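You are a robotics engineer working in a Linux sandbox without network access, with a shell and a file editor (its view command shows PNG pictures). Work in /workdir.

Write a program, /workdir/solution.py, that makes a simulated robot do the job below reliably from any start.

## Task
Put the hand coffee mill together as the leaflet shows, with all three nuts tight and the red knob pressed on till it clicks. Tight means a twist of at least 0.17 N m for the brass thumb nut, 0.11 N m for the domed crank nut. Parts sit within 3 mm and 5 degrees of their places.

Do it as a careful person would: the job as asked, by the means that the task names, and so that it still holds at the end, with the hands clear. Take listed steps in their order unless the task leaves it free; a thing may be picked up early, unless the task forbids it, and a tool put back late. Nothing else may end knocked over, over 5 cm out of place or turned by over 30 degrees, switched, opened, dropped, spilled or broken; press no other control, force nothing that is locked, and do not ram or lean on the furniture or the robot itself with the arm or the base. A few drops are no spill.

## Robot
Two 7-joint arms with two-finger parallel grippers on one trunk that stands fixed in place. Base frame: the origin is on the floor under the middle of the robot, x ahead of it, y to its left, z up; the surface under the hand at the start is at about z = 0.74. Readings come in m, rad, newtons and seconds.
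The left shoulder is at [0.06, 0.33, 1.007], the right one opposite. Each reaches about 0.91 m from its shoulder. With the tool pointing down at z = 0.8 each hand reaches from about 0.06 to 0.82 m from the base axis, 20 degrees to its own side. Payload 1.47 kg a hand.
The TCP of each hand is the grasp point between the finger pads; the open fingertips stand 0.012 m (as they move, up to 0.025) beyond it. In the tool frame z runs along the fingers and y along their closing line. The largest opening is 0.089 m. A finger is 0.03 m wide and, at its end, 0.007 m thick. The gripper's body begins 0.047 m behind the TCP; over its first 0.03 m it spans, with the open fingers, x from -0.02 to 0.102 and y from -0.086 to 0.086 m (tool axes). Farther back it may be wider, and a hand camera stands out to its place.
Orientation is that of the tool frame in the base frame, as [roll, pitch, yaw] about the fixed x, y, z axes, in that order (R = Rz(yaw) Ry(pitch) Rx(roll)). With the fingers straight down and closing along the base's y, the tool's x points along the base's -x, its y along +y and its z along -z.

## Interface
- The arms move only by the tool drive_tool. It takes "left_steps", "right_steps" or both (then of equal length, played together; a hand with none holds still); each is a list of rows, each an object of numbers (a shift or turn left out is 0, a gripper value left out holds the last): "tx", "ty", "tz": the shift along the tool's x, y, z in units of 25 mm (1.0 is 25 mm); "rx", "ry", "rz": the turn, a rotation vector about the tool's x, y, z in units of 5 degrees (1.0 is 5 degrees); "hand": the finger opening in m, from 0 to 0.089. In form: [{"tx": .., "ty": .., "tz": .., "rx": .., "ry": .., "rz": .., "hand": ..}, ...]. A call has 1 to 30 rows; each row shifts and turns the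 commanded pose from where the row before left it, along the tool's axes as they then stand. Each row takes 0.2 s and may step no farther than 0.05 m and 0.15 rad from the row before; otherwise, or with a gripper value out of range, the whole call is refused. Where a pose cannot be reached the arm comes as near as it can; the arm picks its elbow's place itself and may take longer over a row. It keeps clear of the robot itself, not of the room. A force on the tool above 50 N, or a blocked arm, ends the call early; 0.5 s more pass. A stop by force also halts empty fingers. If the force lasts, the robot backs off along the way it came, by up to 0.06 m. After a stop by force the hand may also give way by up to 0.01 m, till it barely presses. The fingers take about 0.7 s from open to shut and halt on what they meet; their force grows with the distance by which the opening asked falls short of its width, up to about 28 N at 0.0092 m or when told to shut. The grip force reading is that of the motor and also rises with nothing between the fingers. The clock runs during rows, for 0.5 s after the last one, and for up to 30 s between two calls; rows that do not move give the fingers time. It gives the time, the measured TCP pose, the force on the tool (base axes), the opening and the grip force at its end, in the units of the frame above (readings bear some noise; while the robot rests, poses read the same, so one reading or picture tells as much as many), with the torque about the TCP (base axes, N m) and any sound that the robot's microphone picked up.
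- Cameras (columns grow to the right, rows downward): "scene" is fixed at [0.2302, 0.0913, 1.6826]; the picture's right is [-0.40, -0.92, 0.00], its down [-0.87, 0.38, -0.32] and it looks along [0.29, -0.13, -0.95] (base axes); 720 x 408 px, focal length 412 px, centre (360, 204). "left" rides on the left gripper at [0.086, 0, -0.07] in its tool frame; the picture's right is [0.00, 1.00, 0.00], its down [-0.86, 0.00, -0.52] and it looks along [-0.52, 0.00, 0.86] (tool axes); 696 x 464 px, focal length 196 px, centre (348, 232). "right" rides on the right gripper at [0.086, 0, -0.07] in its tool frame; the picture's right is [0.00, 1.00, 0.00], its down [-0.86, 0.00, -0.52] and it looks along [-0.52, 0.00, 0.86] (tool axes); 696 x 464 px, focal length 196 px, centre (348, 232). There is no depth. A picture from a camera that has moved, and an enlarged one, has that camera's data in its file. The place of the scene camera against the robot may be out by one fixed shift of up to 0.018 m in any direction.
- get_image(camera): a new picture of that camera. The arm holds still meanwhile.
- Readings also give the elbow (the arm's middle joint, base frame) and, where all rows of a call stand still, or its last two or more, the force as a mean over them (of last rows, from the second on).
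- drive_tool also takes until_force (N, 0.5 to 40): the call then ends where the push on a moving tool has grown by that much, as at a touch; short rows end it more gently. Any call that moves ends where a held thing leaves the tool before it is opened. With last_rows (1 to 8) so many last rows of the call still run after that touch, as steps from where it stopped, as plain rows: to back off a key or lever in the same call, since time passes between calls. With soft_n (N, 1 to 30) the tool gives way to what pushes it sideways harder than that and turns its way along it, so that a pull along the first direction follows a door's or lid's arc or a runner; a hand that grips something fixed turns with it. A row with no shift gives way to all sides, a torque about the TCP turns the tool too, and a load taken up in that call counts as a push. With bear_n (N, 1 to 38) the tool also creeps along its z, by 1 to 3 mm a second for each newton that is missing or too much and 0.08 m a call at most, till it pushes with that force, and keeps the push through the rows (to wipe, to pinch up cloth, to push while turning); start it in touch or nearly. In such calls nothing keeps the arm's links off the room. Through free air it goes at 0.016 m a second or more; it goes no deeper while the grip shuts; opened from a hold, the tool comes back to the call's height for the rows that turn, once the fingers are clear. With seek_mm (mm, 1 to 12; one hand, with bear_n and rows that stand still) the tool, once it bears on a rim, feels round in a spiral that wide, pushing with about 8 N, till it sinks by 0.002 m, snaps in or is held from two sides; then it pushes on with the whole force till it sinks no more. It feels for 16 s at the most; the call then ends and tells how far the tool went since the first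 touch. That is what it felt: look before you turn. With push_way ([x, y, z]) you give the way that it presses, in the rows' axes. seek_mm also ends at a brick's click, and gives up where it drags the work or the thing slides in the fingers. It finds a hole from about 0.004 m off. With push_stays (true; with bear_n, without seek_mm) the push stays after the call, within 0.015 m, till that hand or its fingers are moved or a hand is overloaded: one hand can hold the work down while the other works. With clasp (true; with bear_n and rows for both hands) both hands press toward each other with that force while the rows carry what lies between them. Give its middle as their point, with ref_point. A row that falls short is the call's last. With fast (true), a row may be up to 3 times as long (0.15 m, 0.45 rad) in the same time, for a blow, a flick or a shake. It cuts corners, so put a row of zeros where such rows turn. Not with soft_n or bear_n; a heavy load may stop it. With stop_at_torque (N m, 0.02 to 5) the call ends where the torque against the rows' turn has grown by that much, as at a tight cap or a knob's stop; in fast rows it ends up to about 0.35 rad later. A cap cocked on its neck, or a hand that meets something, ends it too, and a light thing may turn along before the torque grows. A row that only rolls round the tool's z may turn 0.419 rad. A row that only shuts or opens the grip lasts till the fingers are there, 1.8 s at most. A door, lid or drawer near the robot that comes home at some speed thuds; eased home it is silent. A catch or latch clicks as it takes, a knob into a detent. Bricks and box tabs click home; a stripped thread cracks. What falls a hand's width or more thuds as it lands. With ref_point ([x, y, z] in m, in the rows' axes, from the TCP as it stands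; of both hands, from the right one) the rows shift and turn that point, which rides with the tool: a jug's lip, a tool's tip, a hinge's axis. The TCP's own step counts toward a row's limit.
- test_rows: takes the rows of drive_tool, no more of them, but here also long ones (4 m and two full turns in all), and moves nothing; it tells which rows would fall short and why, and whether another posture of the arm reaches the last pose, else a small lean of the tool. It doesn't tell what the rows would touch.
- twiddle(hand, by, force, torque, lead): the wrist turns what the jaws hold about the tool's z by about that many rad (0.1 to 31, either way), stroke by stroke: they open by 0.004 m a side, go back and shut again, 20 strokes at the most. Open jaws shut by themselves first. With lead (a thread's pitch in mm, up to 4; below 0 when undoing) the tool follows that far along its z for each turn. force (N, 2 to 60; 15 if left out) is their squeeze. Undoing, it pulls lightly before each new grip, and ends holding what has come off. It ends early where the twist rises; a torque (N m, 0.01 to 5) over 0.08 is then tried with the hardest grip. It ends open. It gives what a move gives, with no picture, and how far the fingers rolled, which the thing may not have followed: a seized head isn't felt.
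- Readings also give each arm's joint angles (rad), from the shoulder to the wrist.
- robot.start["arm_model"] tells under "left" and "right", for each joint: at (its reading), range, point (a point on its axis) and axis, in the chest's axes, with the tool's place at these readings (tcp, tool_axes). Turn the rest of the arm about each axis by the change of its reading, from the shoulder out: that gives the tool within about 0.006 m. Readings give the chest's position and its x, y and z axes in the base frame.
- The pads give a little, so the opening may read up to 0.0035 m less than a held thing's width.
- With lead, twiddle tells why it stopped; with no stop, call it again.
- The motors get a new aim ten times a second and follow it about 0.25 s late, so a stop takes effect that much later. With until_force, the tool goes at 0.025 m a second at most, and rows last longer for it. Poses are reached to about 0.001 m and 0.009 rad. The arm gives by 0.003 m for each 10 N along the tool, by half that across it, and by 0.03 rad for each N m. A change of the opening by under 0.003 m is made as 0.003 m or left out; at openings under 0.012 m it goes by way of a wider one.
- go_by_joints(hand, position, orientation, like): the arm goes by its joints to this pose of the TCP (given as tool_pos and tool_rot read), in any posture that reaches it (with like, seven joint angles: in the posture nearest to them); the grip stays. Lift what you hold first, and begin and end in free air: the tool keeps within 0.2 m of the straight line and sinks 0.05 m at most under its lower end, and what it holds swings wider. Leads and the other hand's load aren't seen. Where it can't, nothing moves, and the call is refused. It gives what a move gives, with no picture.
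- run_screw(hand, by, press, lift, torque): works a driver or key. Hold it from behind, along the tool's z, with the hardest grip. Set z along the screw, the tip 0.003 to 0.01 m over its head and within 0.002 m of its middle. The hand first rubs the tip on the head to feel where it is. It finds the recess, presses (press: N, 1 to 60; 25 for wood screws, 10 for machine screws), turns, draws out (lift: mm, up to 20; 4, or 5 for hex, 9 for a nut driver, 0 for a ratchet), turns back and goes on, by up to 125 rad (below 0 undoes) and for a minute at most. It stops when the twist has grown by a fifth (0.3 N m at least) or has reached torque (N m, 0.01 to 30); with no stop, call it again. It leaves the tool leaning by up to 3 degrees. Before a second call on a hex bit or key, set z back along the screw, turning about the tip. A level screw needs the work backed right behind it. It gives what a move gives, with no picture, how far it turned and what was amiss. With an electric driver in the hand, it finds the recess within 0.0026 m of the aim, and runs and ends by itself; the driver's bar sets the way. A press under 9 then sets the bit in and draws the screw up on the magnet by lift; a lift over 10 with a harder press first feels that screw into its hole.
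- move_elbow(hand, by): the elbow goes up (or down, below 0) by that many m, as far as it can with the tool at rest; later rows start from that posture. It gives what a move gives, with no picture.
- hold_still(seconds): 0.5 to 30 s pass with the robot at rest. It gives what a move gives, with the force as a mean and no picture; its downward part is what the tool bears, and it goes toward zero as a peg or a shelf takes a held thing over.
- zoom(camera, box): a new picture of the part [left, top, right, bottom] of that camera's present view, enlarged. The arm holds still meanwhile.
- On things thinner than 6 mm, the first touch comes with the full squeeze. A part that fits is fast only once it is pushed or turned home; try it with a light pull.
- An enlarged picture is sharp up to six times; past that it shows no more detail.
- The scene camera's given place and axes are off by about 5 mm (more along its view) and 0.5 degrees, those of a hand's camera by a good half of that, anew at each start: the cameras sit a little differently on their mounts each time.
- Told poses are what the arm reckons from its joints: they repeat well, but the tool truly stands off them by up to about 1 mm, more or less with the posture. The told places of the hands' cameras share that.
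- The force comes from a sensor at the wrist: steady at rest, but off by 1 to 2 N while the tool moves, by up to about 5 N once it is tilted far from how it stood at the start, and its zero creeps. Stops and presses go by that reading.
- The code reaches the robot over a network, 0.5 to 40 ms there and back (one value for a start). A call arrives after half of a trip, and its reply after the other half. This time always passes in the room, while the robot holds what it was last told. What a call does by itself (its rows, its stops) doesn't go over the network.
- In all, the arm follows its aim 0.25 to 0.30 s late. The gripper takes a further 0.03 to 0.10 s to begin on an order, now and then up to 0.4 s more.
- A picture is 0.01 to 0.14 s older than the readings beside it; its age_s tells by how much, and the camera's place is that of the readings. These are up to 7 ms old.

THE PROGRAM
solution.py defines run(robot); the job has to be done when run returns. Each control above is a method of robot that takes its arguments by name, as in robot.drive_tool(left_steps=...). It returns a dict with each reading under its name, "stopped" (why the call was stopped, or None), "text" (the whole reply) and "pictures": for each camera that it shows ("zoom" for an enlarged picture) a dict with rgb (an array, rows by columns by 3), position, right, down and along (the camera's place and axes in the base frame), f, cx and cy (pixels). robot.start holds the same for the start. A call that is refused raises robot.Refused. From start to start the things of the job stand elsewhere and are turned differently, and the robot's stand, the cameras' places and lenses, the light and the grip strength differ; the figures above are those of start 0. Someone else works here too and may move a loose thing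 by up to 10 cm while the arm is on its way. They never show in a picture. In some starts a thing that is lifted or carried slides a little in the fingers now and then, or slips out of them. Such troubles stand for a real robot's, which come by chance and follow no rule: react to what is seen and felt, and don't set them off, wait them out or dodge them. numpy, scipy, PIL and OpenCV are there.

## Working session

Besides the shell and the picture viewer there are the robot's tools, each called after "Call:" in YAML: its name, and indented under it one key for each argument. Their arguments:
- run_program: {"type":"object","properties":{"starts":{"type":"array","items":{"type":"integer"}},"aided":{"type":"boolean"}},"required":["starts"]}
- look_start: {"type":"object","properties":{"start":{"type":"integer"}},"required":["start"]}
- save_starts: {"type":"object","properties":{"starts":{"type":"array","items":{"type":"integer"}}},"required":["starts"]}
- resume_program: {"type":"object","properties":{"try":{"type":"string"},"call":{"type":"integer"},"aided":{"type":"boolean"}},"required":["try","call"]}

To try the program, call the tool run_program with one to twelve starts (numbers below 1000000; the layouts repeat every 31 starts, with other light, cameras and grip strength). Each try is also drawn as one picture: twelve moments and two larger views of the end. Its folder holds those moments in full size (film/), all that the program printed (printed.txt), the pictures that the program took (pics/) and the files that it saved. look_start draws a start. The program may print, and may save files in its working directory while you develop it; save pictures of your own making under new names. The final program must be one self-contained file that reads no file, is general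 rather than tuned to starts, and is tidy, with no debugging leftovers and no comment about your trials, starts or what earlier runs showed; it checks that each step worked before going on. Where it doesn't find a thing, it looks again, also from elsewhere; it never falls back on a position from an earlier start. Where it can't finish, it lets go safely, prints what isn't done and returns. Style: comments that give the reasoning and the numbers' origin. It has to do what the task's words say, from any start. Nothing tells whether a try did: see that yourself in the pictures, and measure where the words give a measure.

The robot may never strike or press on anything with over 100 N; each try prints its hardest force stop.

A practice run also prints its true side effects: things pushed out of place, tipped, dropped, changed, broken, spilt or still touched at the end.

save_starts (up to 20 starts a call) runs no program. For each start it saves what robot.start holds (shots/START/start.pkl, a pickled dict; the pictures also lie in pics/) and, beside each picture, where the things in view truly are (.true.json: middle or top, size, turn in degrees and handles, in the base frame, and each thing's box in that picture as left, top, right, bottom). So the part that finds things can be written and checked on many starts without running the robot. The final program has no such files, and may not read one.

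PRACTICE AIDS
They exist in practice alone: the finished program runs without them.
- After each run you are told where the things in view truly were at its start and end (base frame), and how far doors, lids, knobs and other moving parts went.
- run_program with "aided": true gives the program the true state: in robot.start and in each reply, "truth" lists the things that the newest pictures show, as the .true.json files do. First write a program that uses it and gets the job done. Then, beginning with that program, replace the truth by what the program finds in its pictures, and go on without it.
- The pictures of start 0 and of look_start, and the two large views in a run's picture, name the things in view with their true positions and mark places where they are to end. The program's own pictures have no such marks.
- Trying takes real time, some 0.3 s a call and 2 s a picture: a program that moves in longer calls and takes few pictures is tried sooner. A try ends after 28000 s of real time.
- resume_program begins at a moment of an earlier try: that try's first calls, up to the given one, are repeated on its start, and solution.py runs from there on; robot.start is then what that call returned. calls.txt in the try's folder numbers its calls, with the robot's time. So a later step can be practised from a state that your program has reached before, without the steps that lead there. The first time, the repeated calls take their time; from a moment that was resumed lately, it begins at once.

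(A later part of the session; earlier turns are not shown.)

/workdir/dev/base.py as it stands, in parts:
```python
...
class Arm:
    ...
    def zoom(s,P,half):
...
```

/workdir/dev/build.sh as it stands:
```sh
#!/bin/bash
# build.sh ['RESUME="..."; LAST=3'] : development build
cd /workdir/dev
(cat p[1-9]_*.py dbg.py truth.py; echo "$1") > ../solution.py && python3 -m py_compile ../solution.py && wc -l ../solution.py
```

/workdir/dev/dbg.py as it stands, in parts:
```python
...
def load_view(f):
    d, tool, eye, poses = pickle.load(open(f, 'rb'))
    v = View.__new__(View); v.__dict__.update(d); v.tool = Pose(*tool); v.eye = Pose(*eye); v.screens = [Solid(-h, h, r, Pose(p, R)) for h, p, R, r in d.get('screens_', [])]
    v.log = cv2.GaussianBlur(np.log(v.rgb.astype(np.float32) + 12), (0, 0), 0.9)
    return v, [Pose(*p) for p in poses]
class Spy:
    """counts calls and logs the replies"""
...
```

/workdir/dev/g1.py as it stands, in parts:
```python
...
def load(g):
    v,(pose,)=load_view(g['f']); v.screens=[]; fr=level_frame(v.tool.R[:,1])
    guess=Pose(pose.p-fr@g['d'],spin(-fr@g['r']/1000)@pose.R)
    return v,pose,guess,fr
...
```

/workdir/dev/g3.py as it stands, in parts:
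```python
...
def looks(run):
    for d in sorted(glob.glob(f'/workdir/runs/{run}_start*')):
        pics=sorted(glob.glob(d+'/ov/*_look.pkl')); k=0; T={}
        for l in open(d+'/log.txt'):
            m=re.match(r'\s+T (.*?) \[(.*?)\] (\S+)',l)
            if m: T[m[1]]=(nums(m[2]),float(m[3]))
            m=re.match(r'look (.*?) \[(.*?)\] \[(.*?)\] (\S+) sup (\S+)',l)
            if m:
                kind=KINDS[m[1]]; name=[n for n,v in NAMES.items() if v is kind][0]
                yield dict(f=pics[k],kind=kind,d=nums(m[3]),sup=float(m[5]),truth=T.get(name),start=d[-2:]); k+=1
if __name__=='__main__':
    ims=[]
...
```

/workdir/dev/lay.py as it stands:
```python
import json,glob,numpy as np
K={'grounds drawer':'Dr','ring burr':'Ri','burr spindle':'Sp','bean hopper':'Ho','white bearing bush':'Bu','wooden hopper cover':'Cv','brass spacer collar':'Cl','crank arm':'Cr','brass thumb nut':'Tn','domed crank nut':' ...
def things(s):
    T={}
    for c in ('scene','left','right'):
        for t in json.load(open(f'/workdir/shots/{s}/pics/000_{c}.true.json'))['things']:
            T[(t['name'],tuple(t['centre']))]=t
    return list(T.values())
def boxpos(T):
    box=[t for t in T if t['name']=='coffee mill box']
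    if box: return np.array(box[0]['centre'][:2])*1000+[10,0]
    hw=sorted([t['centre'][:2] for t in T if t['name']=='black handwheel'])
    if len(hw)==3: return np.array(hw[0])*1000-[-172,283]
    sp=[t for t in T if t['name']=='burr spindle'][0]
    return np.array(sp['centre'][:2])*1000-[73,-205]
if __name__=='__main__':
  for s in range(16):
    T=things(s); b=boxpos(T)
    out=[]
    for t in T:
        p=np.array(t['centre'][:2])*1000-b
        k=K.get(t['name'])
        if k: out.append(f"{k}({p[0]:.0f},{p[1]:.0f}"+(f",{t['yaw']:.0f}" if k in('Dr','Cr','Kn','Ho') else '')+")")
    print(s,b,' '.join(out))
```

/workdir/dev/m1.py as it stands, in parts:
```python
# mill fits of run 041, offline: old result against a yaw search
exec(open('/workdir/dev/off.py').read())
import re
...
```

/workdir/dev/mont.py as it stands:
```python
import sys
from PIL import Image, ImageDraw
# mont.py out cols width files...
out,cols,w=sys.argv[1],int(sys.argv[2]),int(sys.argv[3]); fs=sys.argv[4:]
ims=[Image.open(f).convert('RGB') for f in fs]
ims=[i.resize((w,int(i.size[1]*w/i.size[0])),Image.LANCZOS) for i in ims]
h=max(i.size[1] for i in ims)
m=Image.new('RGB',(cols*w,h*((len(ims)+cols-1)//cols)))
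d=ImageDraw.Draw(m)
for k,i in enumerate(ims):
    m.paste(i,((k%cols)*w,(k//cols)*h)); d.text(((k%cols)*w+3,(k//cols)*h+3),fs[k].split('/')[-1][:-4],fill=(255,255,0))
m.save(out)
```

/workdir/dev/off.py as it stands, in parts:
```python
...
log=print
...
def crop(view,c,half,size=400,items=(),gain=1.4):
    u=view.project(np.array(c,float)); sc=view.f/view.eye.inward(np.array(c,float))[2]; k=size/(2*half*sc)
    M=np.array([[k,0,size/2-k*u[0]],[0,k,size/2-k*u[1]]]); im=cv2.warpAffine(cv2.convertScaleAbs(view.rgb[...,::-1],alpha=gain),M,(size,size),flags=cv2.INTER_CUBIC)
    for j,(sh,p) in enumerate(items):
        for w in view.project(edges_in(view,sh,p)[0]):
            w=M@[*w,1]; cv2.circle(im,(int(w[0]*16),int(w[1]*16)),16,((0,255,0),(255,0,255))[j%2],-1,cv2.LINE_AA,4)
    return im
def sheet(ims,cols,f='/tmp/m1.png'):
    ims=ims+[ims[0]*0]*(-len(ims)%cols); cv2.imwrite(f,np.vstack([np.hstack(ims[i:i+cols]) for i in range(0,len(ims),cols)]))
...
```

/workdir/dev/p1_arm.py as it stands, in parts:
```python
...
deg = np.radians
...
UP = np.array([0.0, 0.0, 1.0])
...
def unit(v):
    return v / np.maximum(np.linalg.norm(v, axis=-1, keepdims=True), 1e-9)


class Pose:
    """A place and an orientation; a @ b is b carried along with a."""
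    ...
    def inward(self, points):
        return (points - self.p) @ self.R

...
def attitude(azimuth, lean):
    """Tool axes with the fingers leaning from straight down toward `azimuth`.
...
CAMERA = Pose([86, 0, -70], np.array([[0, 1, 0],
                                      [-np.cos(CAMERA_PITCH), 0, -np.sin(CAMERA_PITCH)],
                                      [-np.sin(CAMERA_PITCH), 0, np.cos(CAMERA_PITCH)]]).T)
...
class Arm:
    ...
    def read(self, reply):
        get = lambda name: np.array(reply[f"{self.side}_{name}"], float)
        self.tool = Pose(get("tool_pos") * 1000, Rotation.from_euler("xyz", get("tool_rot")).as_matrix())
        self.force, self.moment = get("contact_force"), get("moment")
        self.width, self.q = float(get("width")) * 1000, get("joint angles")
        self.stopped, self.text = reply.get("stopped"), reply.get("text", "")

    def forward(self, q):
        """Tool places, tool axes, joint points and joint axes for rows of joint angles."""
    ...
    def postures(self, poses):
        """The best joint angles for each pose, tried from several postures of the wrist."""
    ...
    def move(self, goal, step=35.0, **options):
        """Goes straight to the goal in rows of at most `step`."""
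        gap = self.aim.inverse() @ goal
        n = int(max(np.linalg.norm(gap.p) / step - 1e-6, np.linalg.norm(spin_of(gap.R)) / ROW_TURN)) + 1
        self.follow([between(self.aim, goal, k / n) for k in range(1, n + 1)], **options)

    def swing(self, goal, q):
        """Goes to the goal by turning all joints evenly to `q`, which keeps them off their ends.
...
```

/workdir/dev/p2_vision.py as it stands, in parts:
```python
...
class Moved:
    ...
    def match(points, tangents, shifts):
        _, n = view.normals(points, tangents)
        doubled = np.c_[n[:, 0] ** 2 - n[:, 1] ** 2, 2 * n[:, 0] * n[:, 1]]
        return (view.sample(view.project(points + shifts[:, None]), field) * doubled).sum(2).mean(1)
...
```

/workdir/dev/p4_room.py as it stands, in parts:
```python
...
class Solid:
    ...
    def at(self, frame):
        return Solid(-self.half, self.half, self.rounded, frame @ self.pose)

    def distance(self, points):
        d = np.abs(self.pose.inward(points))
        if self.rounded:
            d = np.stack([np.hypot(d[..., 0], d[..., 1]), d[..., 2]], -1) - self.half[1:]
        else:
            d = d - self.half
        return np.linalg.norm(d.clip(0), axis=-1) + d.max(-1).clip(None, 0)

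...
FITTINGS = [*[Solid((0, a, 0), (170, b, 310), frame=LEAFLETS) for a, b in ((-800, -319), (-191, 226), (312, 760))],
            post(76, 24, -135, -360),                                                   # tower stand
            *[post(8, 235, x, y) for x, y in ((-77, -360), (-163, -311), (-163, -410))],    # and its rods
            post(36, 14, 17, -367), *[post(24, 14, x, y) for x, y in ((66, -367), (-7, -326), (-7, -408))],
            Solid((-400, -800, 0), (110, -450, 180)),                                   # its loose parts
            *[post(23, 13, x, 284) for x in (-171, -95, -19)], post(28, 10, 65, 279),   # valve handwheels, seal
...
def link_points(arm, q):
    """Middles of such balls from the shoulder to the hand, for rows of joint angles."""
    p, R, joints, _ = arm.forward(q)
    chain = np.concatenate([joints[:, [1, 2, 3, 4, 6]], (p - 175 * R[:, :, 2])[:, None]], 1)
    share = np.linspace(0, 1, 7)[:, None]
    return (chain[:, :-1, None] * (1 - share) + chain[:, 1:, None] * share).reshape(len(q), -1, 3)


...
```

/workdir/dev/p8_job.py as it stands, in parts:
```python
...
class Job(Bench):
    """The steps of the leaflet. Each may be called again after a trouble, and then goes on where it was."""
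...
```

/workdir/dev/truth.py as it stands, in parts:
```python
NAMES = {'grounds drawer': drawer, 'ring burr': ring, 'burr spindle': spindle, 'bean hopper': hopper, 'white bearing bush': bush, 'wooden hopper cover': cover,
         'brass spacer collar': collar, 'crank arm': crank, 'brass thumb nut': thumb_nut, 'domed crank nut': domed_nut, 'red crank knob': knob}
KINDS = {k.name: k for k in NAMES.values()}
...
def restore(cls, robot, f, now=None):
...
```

```bash
cd /workdir/dev && cat > d1.py <<'EOF'
exec(open('/workdir/dev/off.py').read())
import re
def nums(s): return np.array([float(x) for x in s.split()])
def drops(run='043'):
    out=[]
    for d in sorted(glob.glob(f'/workdir/runs/{run}_start*')):
        for l in open(d+'/log.txt'):
            m=re.match(r'DROP (.*?) from \[(.*?)\] to \[(.*?)\] (\S+) \[(.*?)\] pic (\d+)',l)
            if m:
                n=int(m[6]); fs=[]
                for k in (1,2,3):
                    f=glob.glob(f'{d}/ov/{n+k:03d}_drop.pkl')
                    if not f: break
                    fs+=f
                if len(fs)>=2 and nums(m[3])[2]>700: out.append(dict(kind=KINDS[m[1]],c=nums(m[3]),frm=nums(m[2]),yaw=float(m[4]),wide=glob.glob(f'{d}/ov/{n:03d}_*.pkl')[0],fs=fs,start=d[-2:]))
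    return sorted(out,key=lambda g:list(NAMES.values()).index(g['kind']))
if __name__=='__main__':
    D=drops(); ims=[]
    for i,g in enumerate(D):
        v,_=load_view(g['fs'][1]); im=crop(v,g['c'],g['kind'].radius+6,170); cv2.putText(im,f"{i}",(3,15),0,0.5,(0,255,255),2); ims.append(im)
    sheet(ims,11); print(len(D))
EOF
python3 d1.py
```

```text
73
```

View /tmp/m1.png

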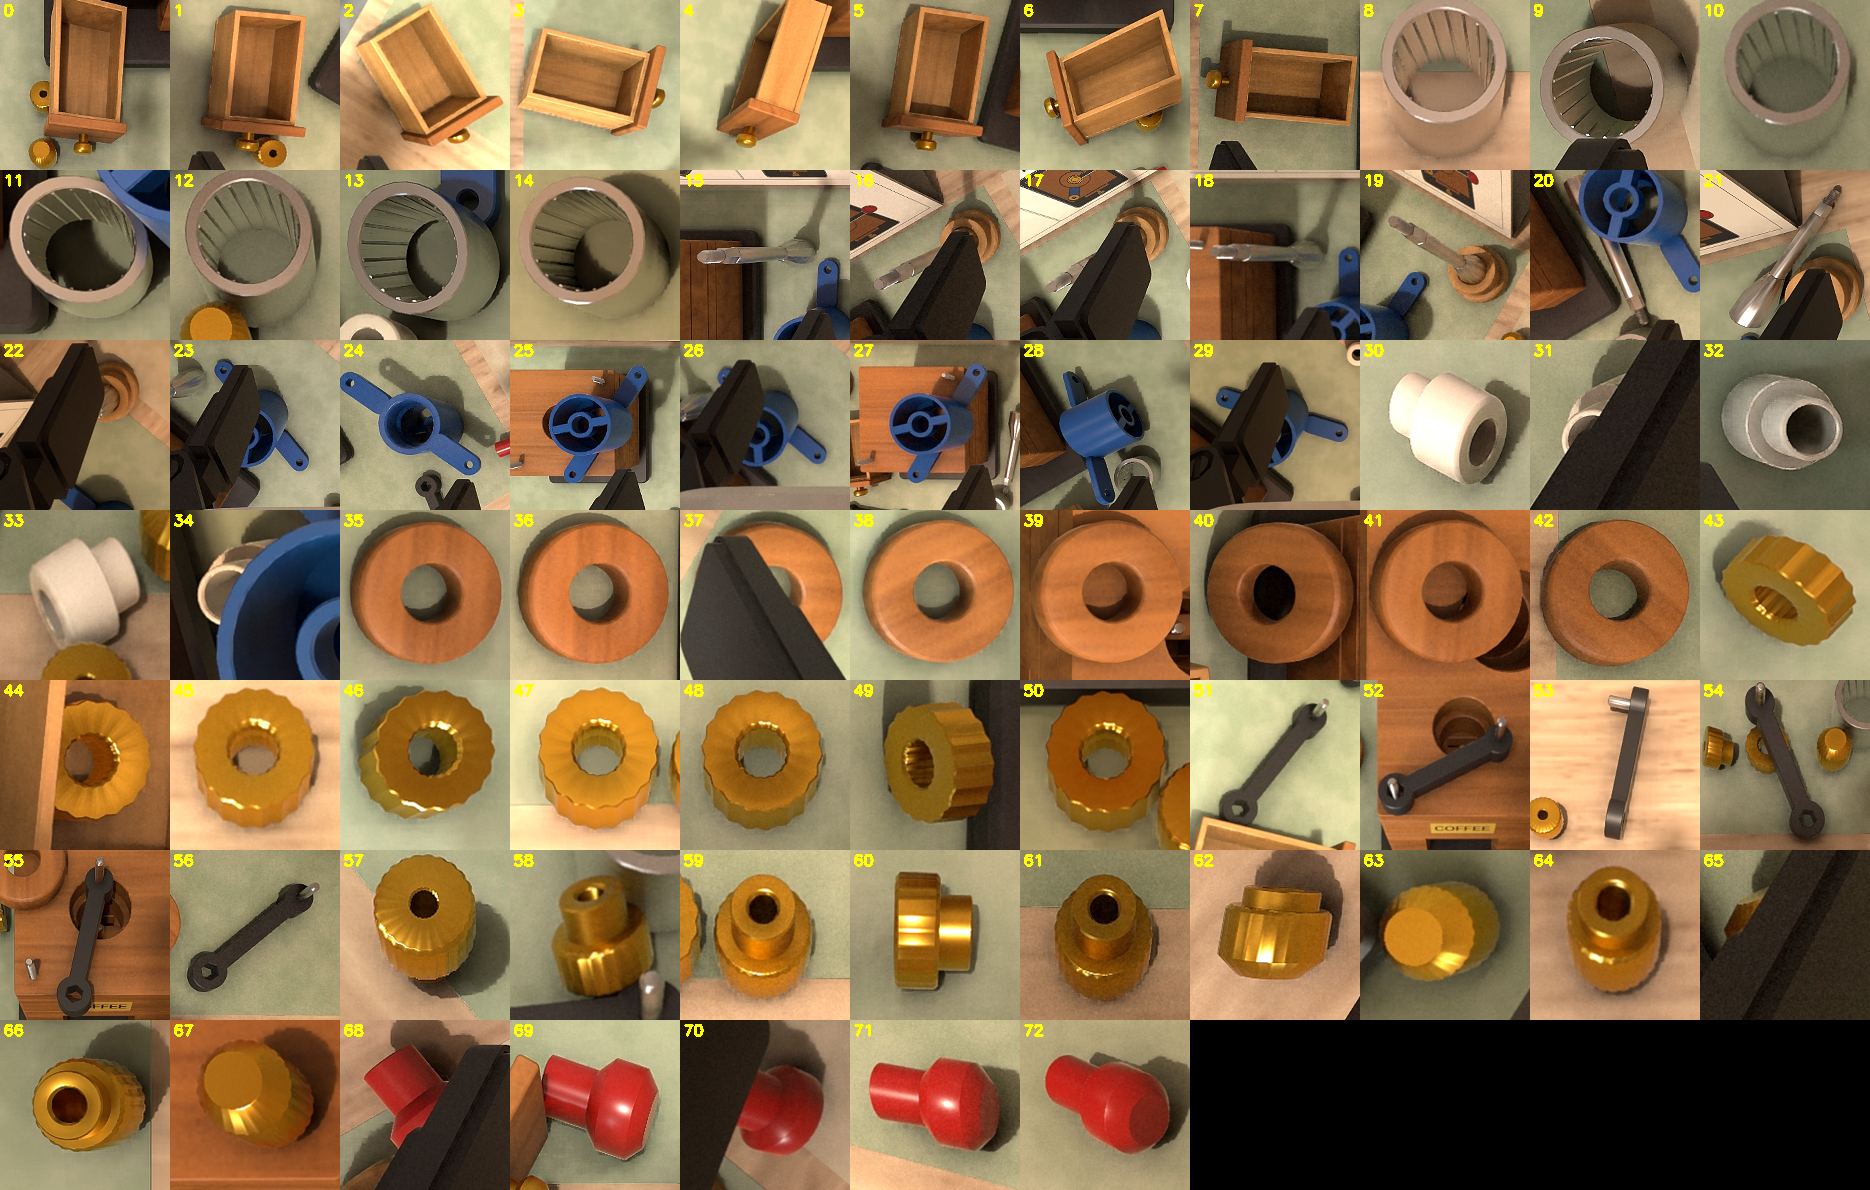

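```bash
cd /workdir && sed -n 108,114p runs/043_start66/calls.txt | cut -c1-420; ls runs/043_start66/pics | head -5; ls runs/043_start66/pics | wc -l; cd dev; cat > x7.py <<'EOF'
def run(robot):
    job, _ = restore(Job, robot, glob.glob('/workdir/runs/043_start66/state_*.pkl')[0])
    arm = job.arms[1]; arm.aim = arm.tool
    log('q', arm.q, arm.tool.p, 'room', job.room.p)
    def room():
        pts = link_points(arm, arm.q[None])[0]
        d = np.array([s.at(job.room).distance(pts) for s in FITTINGS]); i, j = np.unravel_index(d.argmin(), d.shape)
        log('q', arm.q, 'nearest fitting', i, 'link point', j, pts[j], 'dist %.0f' % d[i, j], 'planned', arm.postures([arm.tool])[0][0])
    room()
    for k in range(6):
        arm.move(arm.aim - 8 * UP, step=4, until_force=6); room()
        if 'leant' in arm.text: break
    for c in ('scene', 'left'):
        r = robot.get_image(camera=c); cv2.imwrite(c + '.png', r['pictures'][c]['rgb'][..., ::-1])
    r = robot.zoom(camera='scene', box=[330, 0, 600, 180]); cv2.imwrite('z.png', r['pictures']['zoom']['rgb'][..., ::-1])
    log(arm.forward(arm.q[None])[2][0])
import glob
EOF
./build.sh "$(cat x7.py)"
```

```text
108 189.3 s go_by_joints
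109 190.3 s drive_tool
110 190.3 s zoom
111 191.6 s drive_tool
112 194.3 s drive_tool
113 195.3 s drive_tool
114 198.3 s drive_tool
000_left.json
000_left.png
000_right.json
000_right.png
000_scene.json
178
2004 ../solution.py
```

Call:
resume_program:
  try: "043_start66"
  call: 111

```text
start 66: the program ran to its end; ended at 198 s after 9 calls; force stops 0; side effects: tower stand is still touched; picture: runs/044_start66/film.png
truly, at the start (base frame, m): grounds drawer middle [0.602, 0.219, 0.759], turned -23.0 degrees; ring burr middle [0.496, -0.176, 0.752], turned -171.0 degrees; burr spindle middle [0.793, -0.14, 0.816], turned -90.0 degrees; bean hopper middle [0.682, -0.077, 0.765], turned -50.0 degrees; white bearing bush middle [0.467, 0.042, 0.751], turned -41.0 degrees; wooden hopper cover middle [0.762, 0.213, 0.745], turned 80.0 degrees; brass spacer collar middle [0.509, 0.111, 0.745], turned 97.0 degrees; crank arm middle [0.454, 0.193, 0.753], turned 38.0 degrees; brass thumb nut middle [0.354, 0.185, 0.749], turned 104.0 degrees; brass thumb nut middle [0.473, -0.031, 0.749], turned -31.0 degrees; domed crank nut middle [0.747, -0.211, 0.751], turned 101.0 degrees; red crank knob middle [0.52, -0.096, 0.754], turned 95.0 degrees; drip tower stand middle [0.583, -0.295, 0.854], turned -90.0 degrees
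truly, at the end (base frame, m): grounds drawer middle [0.606, 0.185, 0.771], turned -19.0 degrees; ring burr middle [0.654, -0.031, 0.758], turned 173.0 degrees; burr spindle middle [0.793, -0.14, 0.816], turned -102.0 degrees; bean hopper middle [0.682, -0.077, 0.765], turned -50.0 degrees; white bearing bush middle [0.467, 0.042, 0.751], turned -41.0 degrees; wooden hopper cover middle [0.762, 0.213, 0.745], turned 80.0 degrees; brass spacer collar middle [0.509, 0.111, 0.745], turned 97.0 degrees; crank arm middle [0.454, 0.193, 0.753], turned 38.0 degrees; brass thumb nut middle [0.354, 0.185, 0.749], turned 104.0 degrees; brass thumb nut middle [0.473, -0.031, 0.749], turned -31.0 degrees; red crank knob middle [0.52, -0.096, 0.754], turned 95.0 degrees; spindle rest middle [0.793, -0.14, 0.753], turned -90.0 degrees; coffee mill box middle [0.71, 0.065, 0.791], turned -90.0 degrees; three-armed plate middle [0.752, -0.305, 0.746], turned -90.0 degrees; drip tower stand middle [0.583, -0.295, 0.854], turned -90.0 degrees; coffee mill leaflet middle [0.939, 0.06, 0.873], turned -90.0 degrees
```

```bash
cd /workdir && cut -c1-260 runs/044_start66/log.txt | sed -E 's/ +/ /g'; ls runs/044_start66; python3 dev/mont.py /tmp/m1.png 2 800 runs/044_start66/z.png runs/044_start66/left.png; grep -n "forearm\|leant" runs/041_start3[26]/log.txt | head -4 | cut -c1-250
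```

```text
q [ 0.22 0.69 0.04 1.5 0.64 0.86 -1.64] [681.5 -83.7 844.2] room [718.32 64.53 740. ]
q [ 0.22 0.69 0.04 1.5 0.64 0.86 -1.64] nearest fitting 5 link point 22 [ 607.77 -190.57 1045.78] dist 99 planned [ 0.21 0.69 0.05 1.51 0.63 0.85 -1.63]
 #40 t192.6 r drive 2 {'until_force': 6} p[681.4 -83.5 835.8] F[0.0, -0.3, 0.3] M[0.01, 0.0, 0.0] w70.0
q [ 0.22 0.71 0.04 1.51 0.65 0.85 -1.64] nearest fitting 5 link point 22 [ 607.63 -188.64 1037.4 ] dist 94 planned [ 0.21 0.71 0.06 1.51 0.63 0.84 -1.64]
 #41 t193.6 r drive 2 {'until_force': 6} p[681.3 -83.5 827.3] F[0.0, -0.4, 0.3] M[0.02, -0.01, -0.01] w70.0
q [ 0.22 0.72 0.04 1.51 0.65 0.83 -1.65] nearest fitting 5 link point 22 [ 608.06 -188.18 1029.67] dist 90 planned [ 0.2 0.72 0.06 1.51 0.64 0.83 -1.65]
 #42 t194.6 r drive 2 {'until_force': 6} p[681.4 -83. 819.7] F[-0.1, -0.3, 0.1] M[0.03, -0.01, 0.0] w70.0
q [ 0.22 0.74 0.05 1.51 0.65 0.82 -1.66] nearest fitting 5 link point 20 [ 594.73 -193.31 1035.86] dist 84 planned [ 0.2 0.74 0.07 1.51 0.64 0.81 -1.66]
 #43 t195.5 r drive 2 {'until_force': 6} p[681.7 -83.1 811.2] F[0.0, -0.2, 0.2] M[0.0, -0.01, -0.01] w70.0
q [ 0.21 0.75 0.05 1.51 0.66 0.81 -1.67] nearest fitting 5 link point 20 [ 595.17 -193.71 1028.73] dist 79 planned [ 0.2 0.75 0.08 1.51 0.64 0.8 -1.66]
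 #44 t196.5 r drive 2 {'until_force': 6} p[681.9 -83. 804.2] F[0.0, -0.3, 0.1] M[0.02, -0.01, 0.0] w70.0
q [ 0.21 0.76 0.06 1.51 0.66 0.79 -1.68] nearest fitting 5 link point 20 [ 595.09 -192.47 1021.64] dist 75 planned [ 0.19 0.76 0.08 1.51 0.64 0.78 -1.67]
 #45 t197.5 r drive 2 {'until_force': 6} p[686.1 -82.1 804.8] F[0.0, -0.3, 0.2] M[0.02, -0.01, -0.01] w70.0 the right forearm leant on something, up to 27 N
q [ 0.21 0.77 0.06 1.5 0.66 0.78 -1.69] nearest fitting 5 link point 20 [ 596.61 -192.15 1020.63] dist 76 planned [ 0.19 0.77 0.09 1.5 0.64 0.77 -1.68]
[[ 60.2 -330.1 1007.1 ]
 [ 60.2 -330.1 1007.1 ]
 [ 259.73 -287.75 1217.42]
 [ 295.9 -276.89 1180.99]
 [ 596.61 -192.15 1020.63]
 [ 596.61 -192.15 1020.63]
 [ 677.18 -158.35 933.79]]
calls.txt
film
film.png
left.png
log.txt
pics
printed.txt
scene.png
solution.py
z.png
runs/041_start32/log.txt:352:   #208 t355.8 r drive 10 {'until_force': 6} p[ 688.  -115.1  823.8] F[0.6, -0.2, -0.3] M[0.07, 0.04, 0.07] w69.7 the right forearm leant on something, up to 46 N hardest press of base, trunk or arm so far: 34 N stops so 
runs/041_start32/log.txt:370:   #225 t398.2 r drive 10 {'until_force': 6} p[ 685.1 -124.7  832.6] F[0.7, -0.1, -0.3] M[0.05, 0.05, 0.07] w69.7 the right forearm leant on something, up to 15 N hardest press of base, trunk or arm so far: 34 N stops so 
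runs/041_start32/log.txt:388:   #242 t435.7 r drive 10 {'until_force': 6} p[ 696.1 -121.3  833.6] F[0.7, 0.6, 0.5] M[-0.04, 0.08, 0.06] w69.7 the right forearm leant on something, up to 58 N hardest press of base, trunk or arm so far: 57 N stops so f
runs/041_start32/log.txt:390:   #243 t436.7 r drive 1  p[ 696.2 -122.7  834. ] F[0.4, -0.3, -0.5] M[0.09, 0.01, 0.06] w75.5 the right forearm leant on something, up to 17 N hardest press of base, trunk or arm so far: 57 N stops so far: 3
```

View /tmp/m1.png

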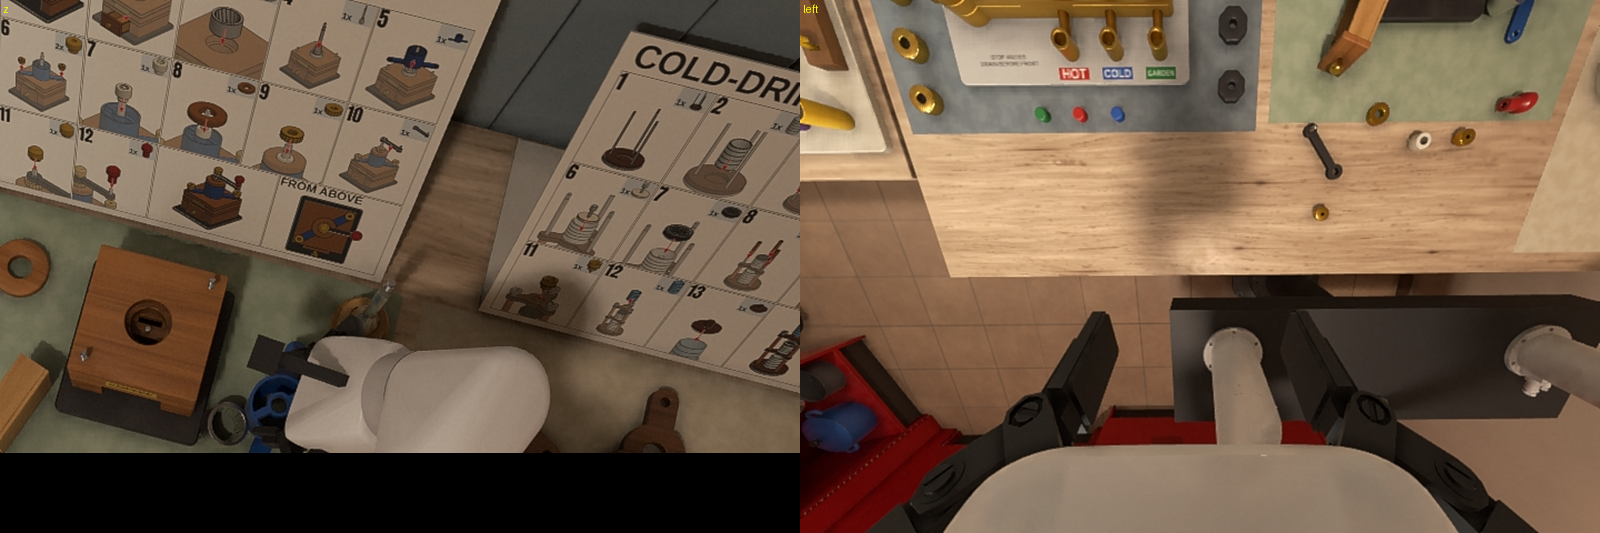

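```bash
cd /workdir/dev; cat > x8.py <<'EOF'
def run(robot):
    spy = Spy(robot); job = Job(spy); left, arm = job.arms
    def go(a, P):
        a.swing(P, a.postures([P])[0][0])
    def shot(tag):
        for cam in ('left', 'scene'):
            p = robot.get_image(camera=cam)['pictures'][cam]
            pts, axes = [x[0] for x in arm.forward(arm.q[None])[2:]]
            pickle.dump((dict(p), pts, axes, arm.tool.p, arm.tool.R, arm.q), open(f'{tag}_{cam}.pkl', 'wb'))
    def look_at(eye, target):
        z = unit(np.subtract(target, eye)); x = unit(np.cross(z, UP)); Rc = np.array([x, np.cross(z, x), z]).T
        R = Rc @ CAMERA.R.T
        return Pose(eye - R @ CAMERA.p, R)
    go(left, Pose([310, 400, 1070], attitude(0, deg(15))))
    go(arm, Pose([600, -230, 1000], attitude(0, deg(30))))
    w = arm.forward(arm.q[None])[2][0, 5]; log(w)
    go(left, look_at([w[0], 150, w[2] + 30], w - [50, 0, 0])); shot('a')
    go(arm, Pose([600, -230, 1000], attitude(deg(85), deg(30)))); shot('b')
    go(arm, Pose([600, -230, 1000], attitude(deg(-70), deg(30)))); shot('c')
    go(left, Pose([310, 400, 1070], attitude(0, deg(15))))
    go(arm, Pose([600, 0, 1000], attitude(deg(20), deg(30)))); shot('d')
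EOF
./build.sh "$(cat x8.py)"
```

```text
2008 ../solution.py
```

Call:
run_program:
  starts: [62]
  aided: true

```text
start 62: the program ran to its end; ended at 27 s after 16 calls; force stops 0; side effects: none; picture: runs/045_start62/film.png
truly, at the start (base frame, m): grounds drawer middle [0.565, 0.121, 0.759], turned -101.0 degrees; ring burr middle [0.43, -0.002, 0.752], turned 39.0 degrees; burr spindle middle [0.743, -0.24, 0.816], turned -90.0 degrees; bean hopper middle [0.632, -0.179, 0.765], turned -48.0 degrees; white bearing bush middle [0.414, -0.152, 0.751], turned -171.0 degrees; wooden hopper cover middle [0.706, 0.135, 0.745], turned -4.0 degrees; brass spacer collar middle [0.464, 0.17, 0.745], turned 39.0 degrees; crank arm middle [0.342, 0.129, 0.753], turned -159.0 degrees; brass thumb nut middle [0.544, 0.04, 0.749], turned -114.0 degrees; brass thumb nut middle [0.491, -0.143, 0.749], turned -144.0 degrees; domed crank nut middle [0.493, 0.041, 0.751], turned -115.0 degrees; red crank knob middle [0.659, -0.298, 0.754], turned 169.0 degrees; black handwheel middle [0.498, 0.248, 0.746], turned -90.0 degrees; black handwheel middle [0.574, 0.248, 0.746], turned -90.0 degrees
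truly, at the end (base frame, m): grounds drawer middle [0.565, 0.121, 0.759], turned -101.0 degrees; ring burr middle [0.43, -0.002, 0.752], turned 39.0 degrees; burr spindle middle [0.743, -0.24, 0.816], turned -90.0 degrees; bean hopper middle [0.632, -0.179, 0.765], turned -48.0 degrees; white bearing bush middle [0.414, -0.152, 0.751], turned -171.0 degrees; wooden hopper cover middle [0.706, 0.135, 0.745], turned -4.0 degrees; brass spacer collar middle [0.464, 0.17, 0.745], turned 39.0 degrees; crank arm middle [0.342, 0.129, 0.753], turned -159.0 degrees; brass thumb nut middle [0.544, 0.04, 0.749], turned -114.0 degrees; brass thumb nut middle [0.491, -0.143, 0.749], turned -144.0 degrees; domed crank nut middle [0.493, 0.041, 0.751], turned -115.0 degrees; red crank knob middle [0.659, -0.298, 0.754], turned 169.0 degrees; coffee mill box middle [0.66, -0.035, 0.791], turned -90.0 degrees; coffee mill leaflet middle [0.887, -0.02, 0.873], turned -90.0 degrees; black handwheel middle [0.574, 0.248, 0.746], turned -90.0 degrees; blue index cap middle [0.462, 0.428, 0.747], turned -90.0 degrees
```

```bash
cd /workdir/dev; cat > a1.py <<'EOF'
exec(open('/workdir/dev/off.py').read())
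def armpic(tag,cam,balls=None,size=520):
    p,pts,axes,tp,tR,q=pickle.load(open(f'/workdir/runs/045_start62/{tag}_{cam}.pkl','rb'))
    eye=Pose(np.array(p['position'])*1000,np.array([p['right'],p['down'],p['along']]).T); f=p['f']; c=np.array([p['cx'],p['cy']])
    pr=lambda P:(lambda v:c+f*v[:2]/v[2])(eye.inward(P))
    u=pr(pts[5]+[-60,0,-20]); half=(170 if cam=='left' else 190); k=size/2/half
    M=np.array([[k,0,size/2-k*u[0]],[0,k,size/2-k*u[1]]]); im=cv2.warpAffine(cv2.convertScaleAbs(p['rgb'][...,::-1],alpha=1.3),M,(size,size),flags=cv2.INTER_CUBIC)
    px=lambda P:tuple(int(x) for x in M@[*pr(P),1])
    chain=[pts[2],pts[3],pts[4],pts[6],tp]
    for a,b in zip(chain,chain[1:]): cv2.line(im,px(a),px(b),(0,255,0),1,cv2.LINE_AA)
    cv2.line(im,px(pts[5]),px(pts[5]+100*axes[5]),(0,0,255),1,cv2.LINE_AA); cv2.line(im,px(pts[5]),px(pts[5]-100*axes[5]),(255,0,0),1,cv2.LINE_AA)
    for P,r in (balls(pts,axes,Pose(tp,tR)) if balls else [(pts[5],58)]):
        d=unit(P-eye.p); a=unit(np.cross(d,UP+.1)); b=np.cross(d,a); D=np.linalg.norm(P-eye.p); rr=r*D/np.sqrt(D*D-r*r)
        for t in np.arange(0,6.28,0.12): cv2.circle(im,px(P+rr*(np.cos(t)*a+np.sin(t)*b)),1,(0,255,255),-1)
    return im
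if __name__=='__main__':
    sheet([armpic(t,'left') for t in 'abc']+[armpic(t,'scene') for t in 'abd'],3)
EOF
python3 a1.py
```

```text
(no output)
```

View /tmp/m1.png

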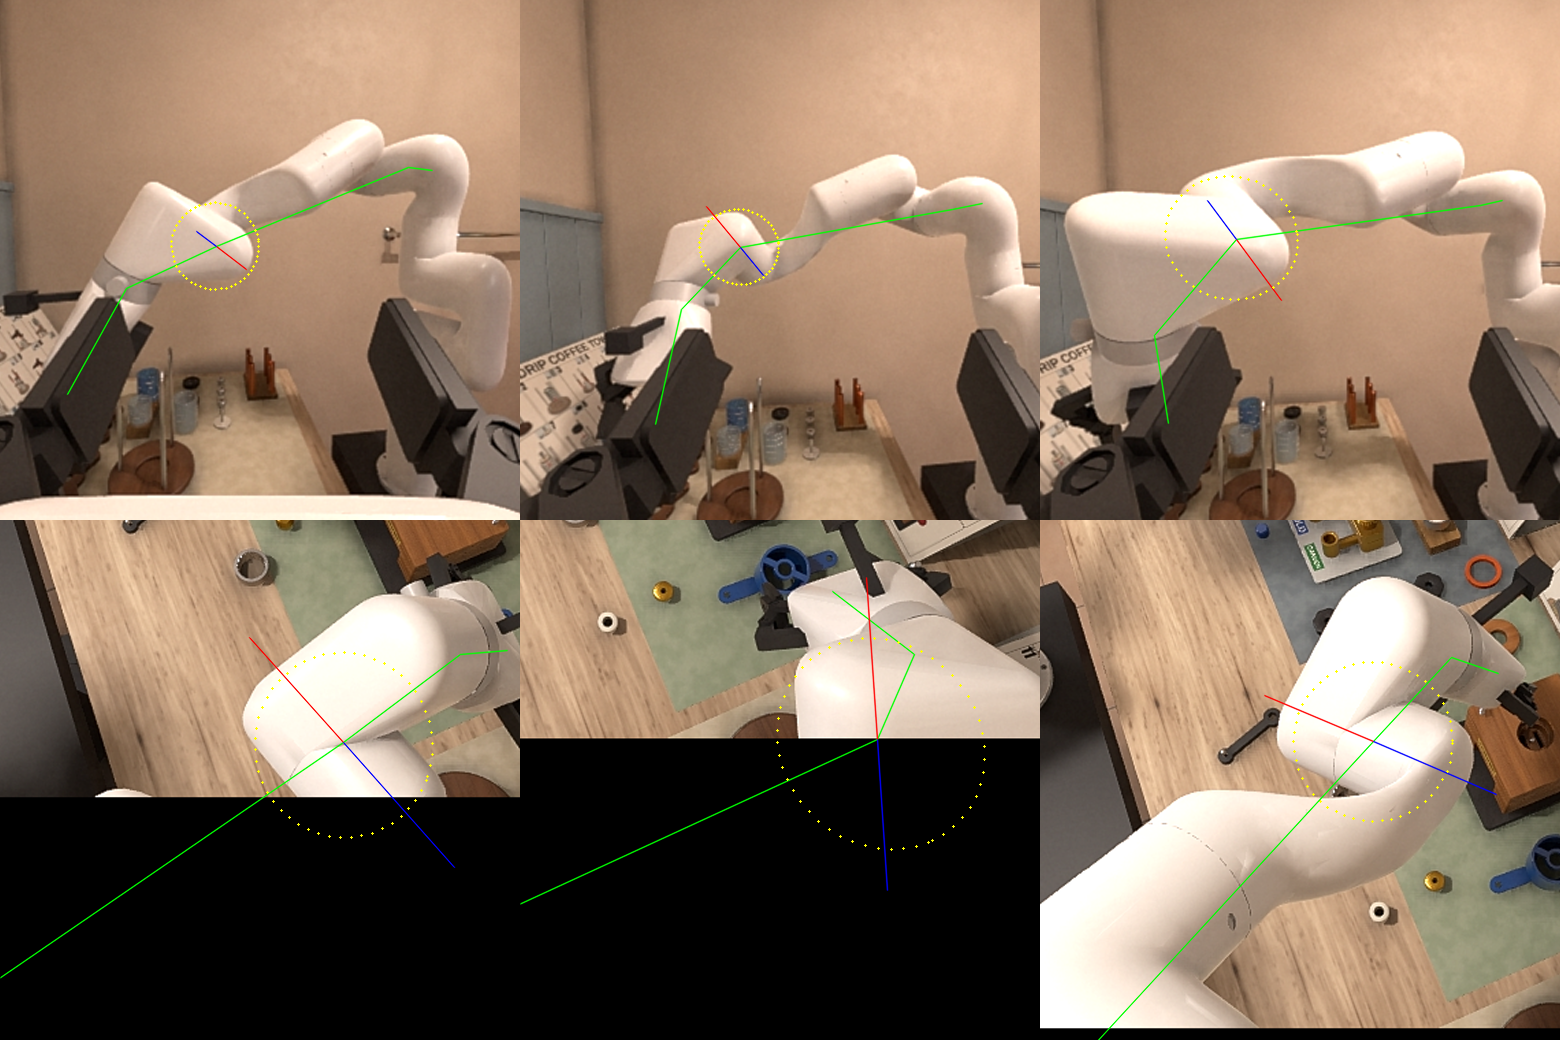

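```bash
cd /workdir/dev; cat > a2.py <<'EOF'
exec(open('/workdir/dev/a1.py').read().split("if __name__")[0])
def balls(pts,axes,tool):
    w=pts[5]; a5=axes[4]*np.sign(axes[4]@(w-pts[3])); a6=axes[5]; z=tool.R[:,2]
    C=tool.p+((w-tool.p)@z)*z
    print((w-pts[3])@a5,(w-tool.p)@z,np.linalg.norm(C-w))
    return [(P,52) for P in (pts[3],w-340*a5,w-250*a5,w-170*a5,w-100*a5-25*a6,w-35*a6,w+30*a6,C-12*z,C+45*z,tool.p-175*z)]
sheet([armpic(t,'left',balls) for t in 'abc']+[armpic(t,'scene',balls) for t in 'abd'],3)
EOF
python3 a2.py; python3 - <<'EOF'
import pickle,numpy as np
np.set_printoptions(suppress=True,precision=2,linewidth=170)
s=pickle.load(open('/workdir/shots/0/start.pkl','rb'))
for k in ('left','right'): print(k, np.array(s['arm_model'][k]['at']), '\n', np.c_[np.array(s['arm_model'][k]['axis']),np.array(s['arm_model'][k]['point'])])
EOF
```

```text
342.48154138558334 -246.7296384647682 76.04739449510134
342.48154138558345 -247.11005508381996 75.94624221037849
342.48154138558334 -246.68703729697017 75.88490327146496
342.48154138558334 -246.7296384647682 76.04739449510134
342.48154138558345 -247.11005508381996 75.94624221037849
342.48154138558345 -246.7750554797129 76.36020524787517
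left [ 0.71 -0.19 -0.23  2.04 -0.05  1.29 -2.64] 
 [[ 0.    0.   -1.    0.06  0.33  0.  ]
 [ 0.65  0.76  0.    0.06  0.33  0.  ]
 [ 0.15 -0.12 -0.98  0.02  0.37  0.29]
 [ 0.47  0.88 -0.04  0.06  0.34  0.3 ]
 [-0.85  0.46  0.27  0.37  0.18  0.28]
 [ 0.48  0.88  0.    0.37  0.18  0.28]
 [-0.   -0.    1.    0.44  0.14  0.18]]
right [ 1.13 -0.5  -0.44  2.02 -0.21  1.58 -2.4 ] 
 [[ 0.    0.    1.    0.06 -0.33  0.  ]
 [-0.91  0.42  0.    0.06 -0.33  0.  ]
 [-0.2  -0.44  0.88  0.   -0.46  0.26]
 [-0.66  0.72  0.21  0.04 -0.43  0.28]
 [ 0.74  0.67  0.01  0.3  -0.21  0.36]
 [-0.67  0.74  0.    0.3  -0.21  0.36]
 [ 0.    0.   -1.    0.36 -0.16  0.26]]
```

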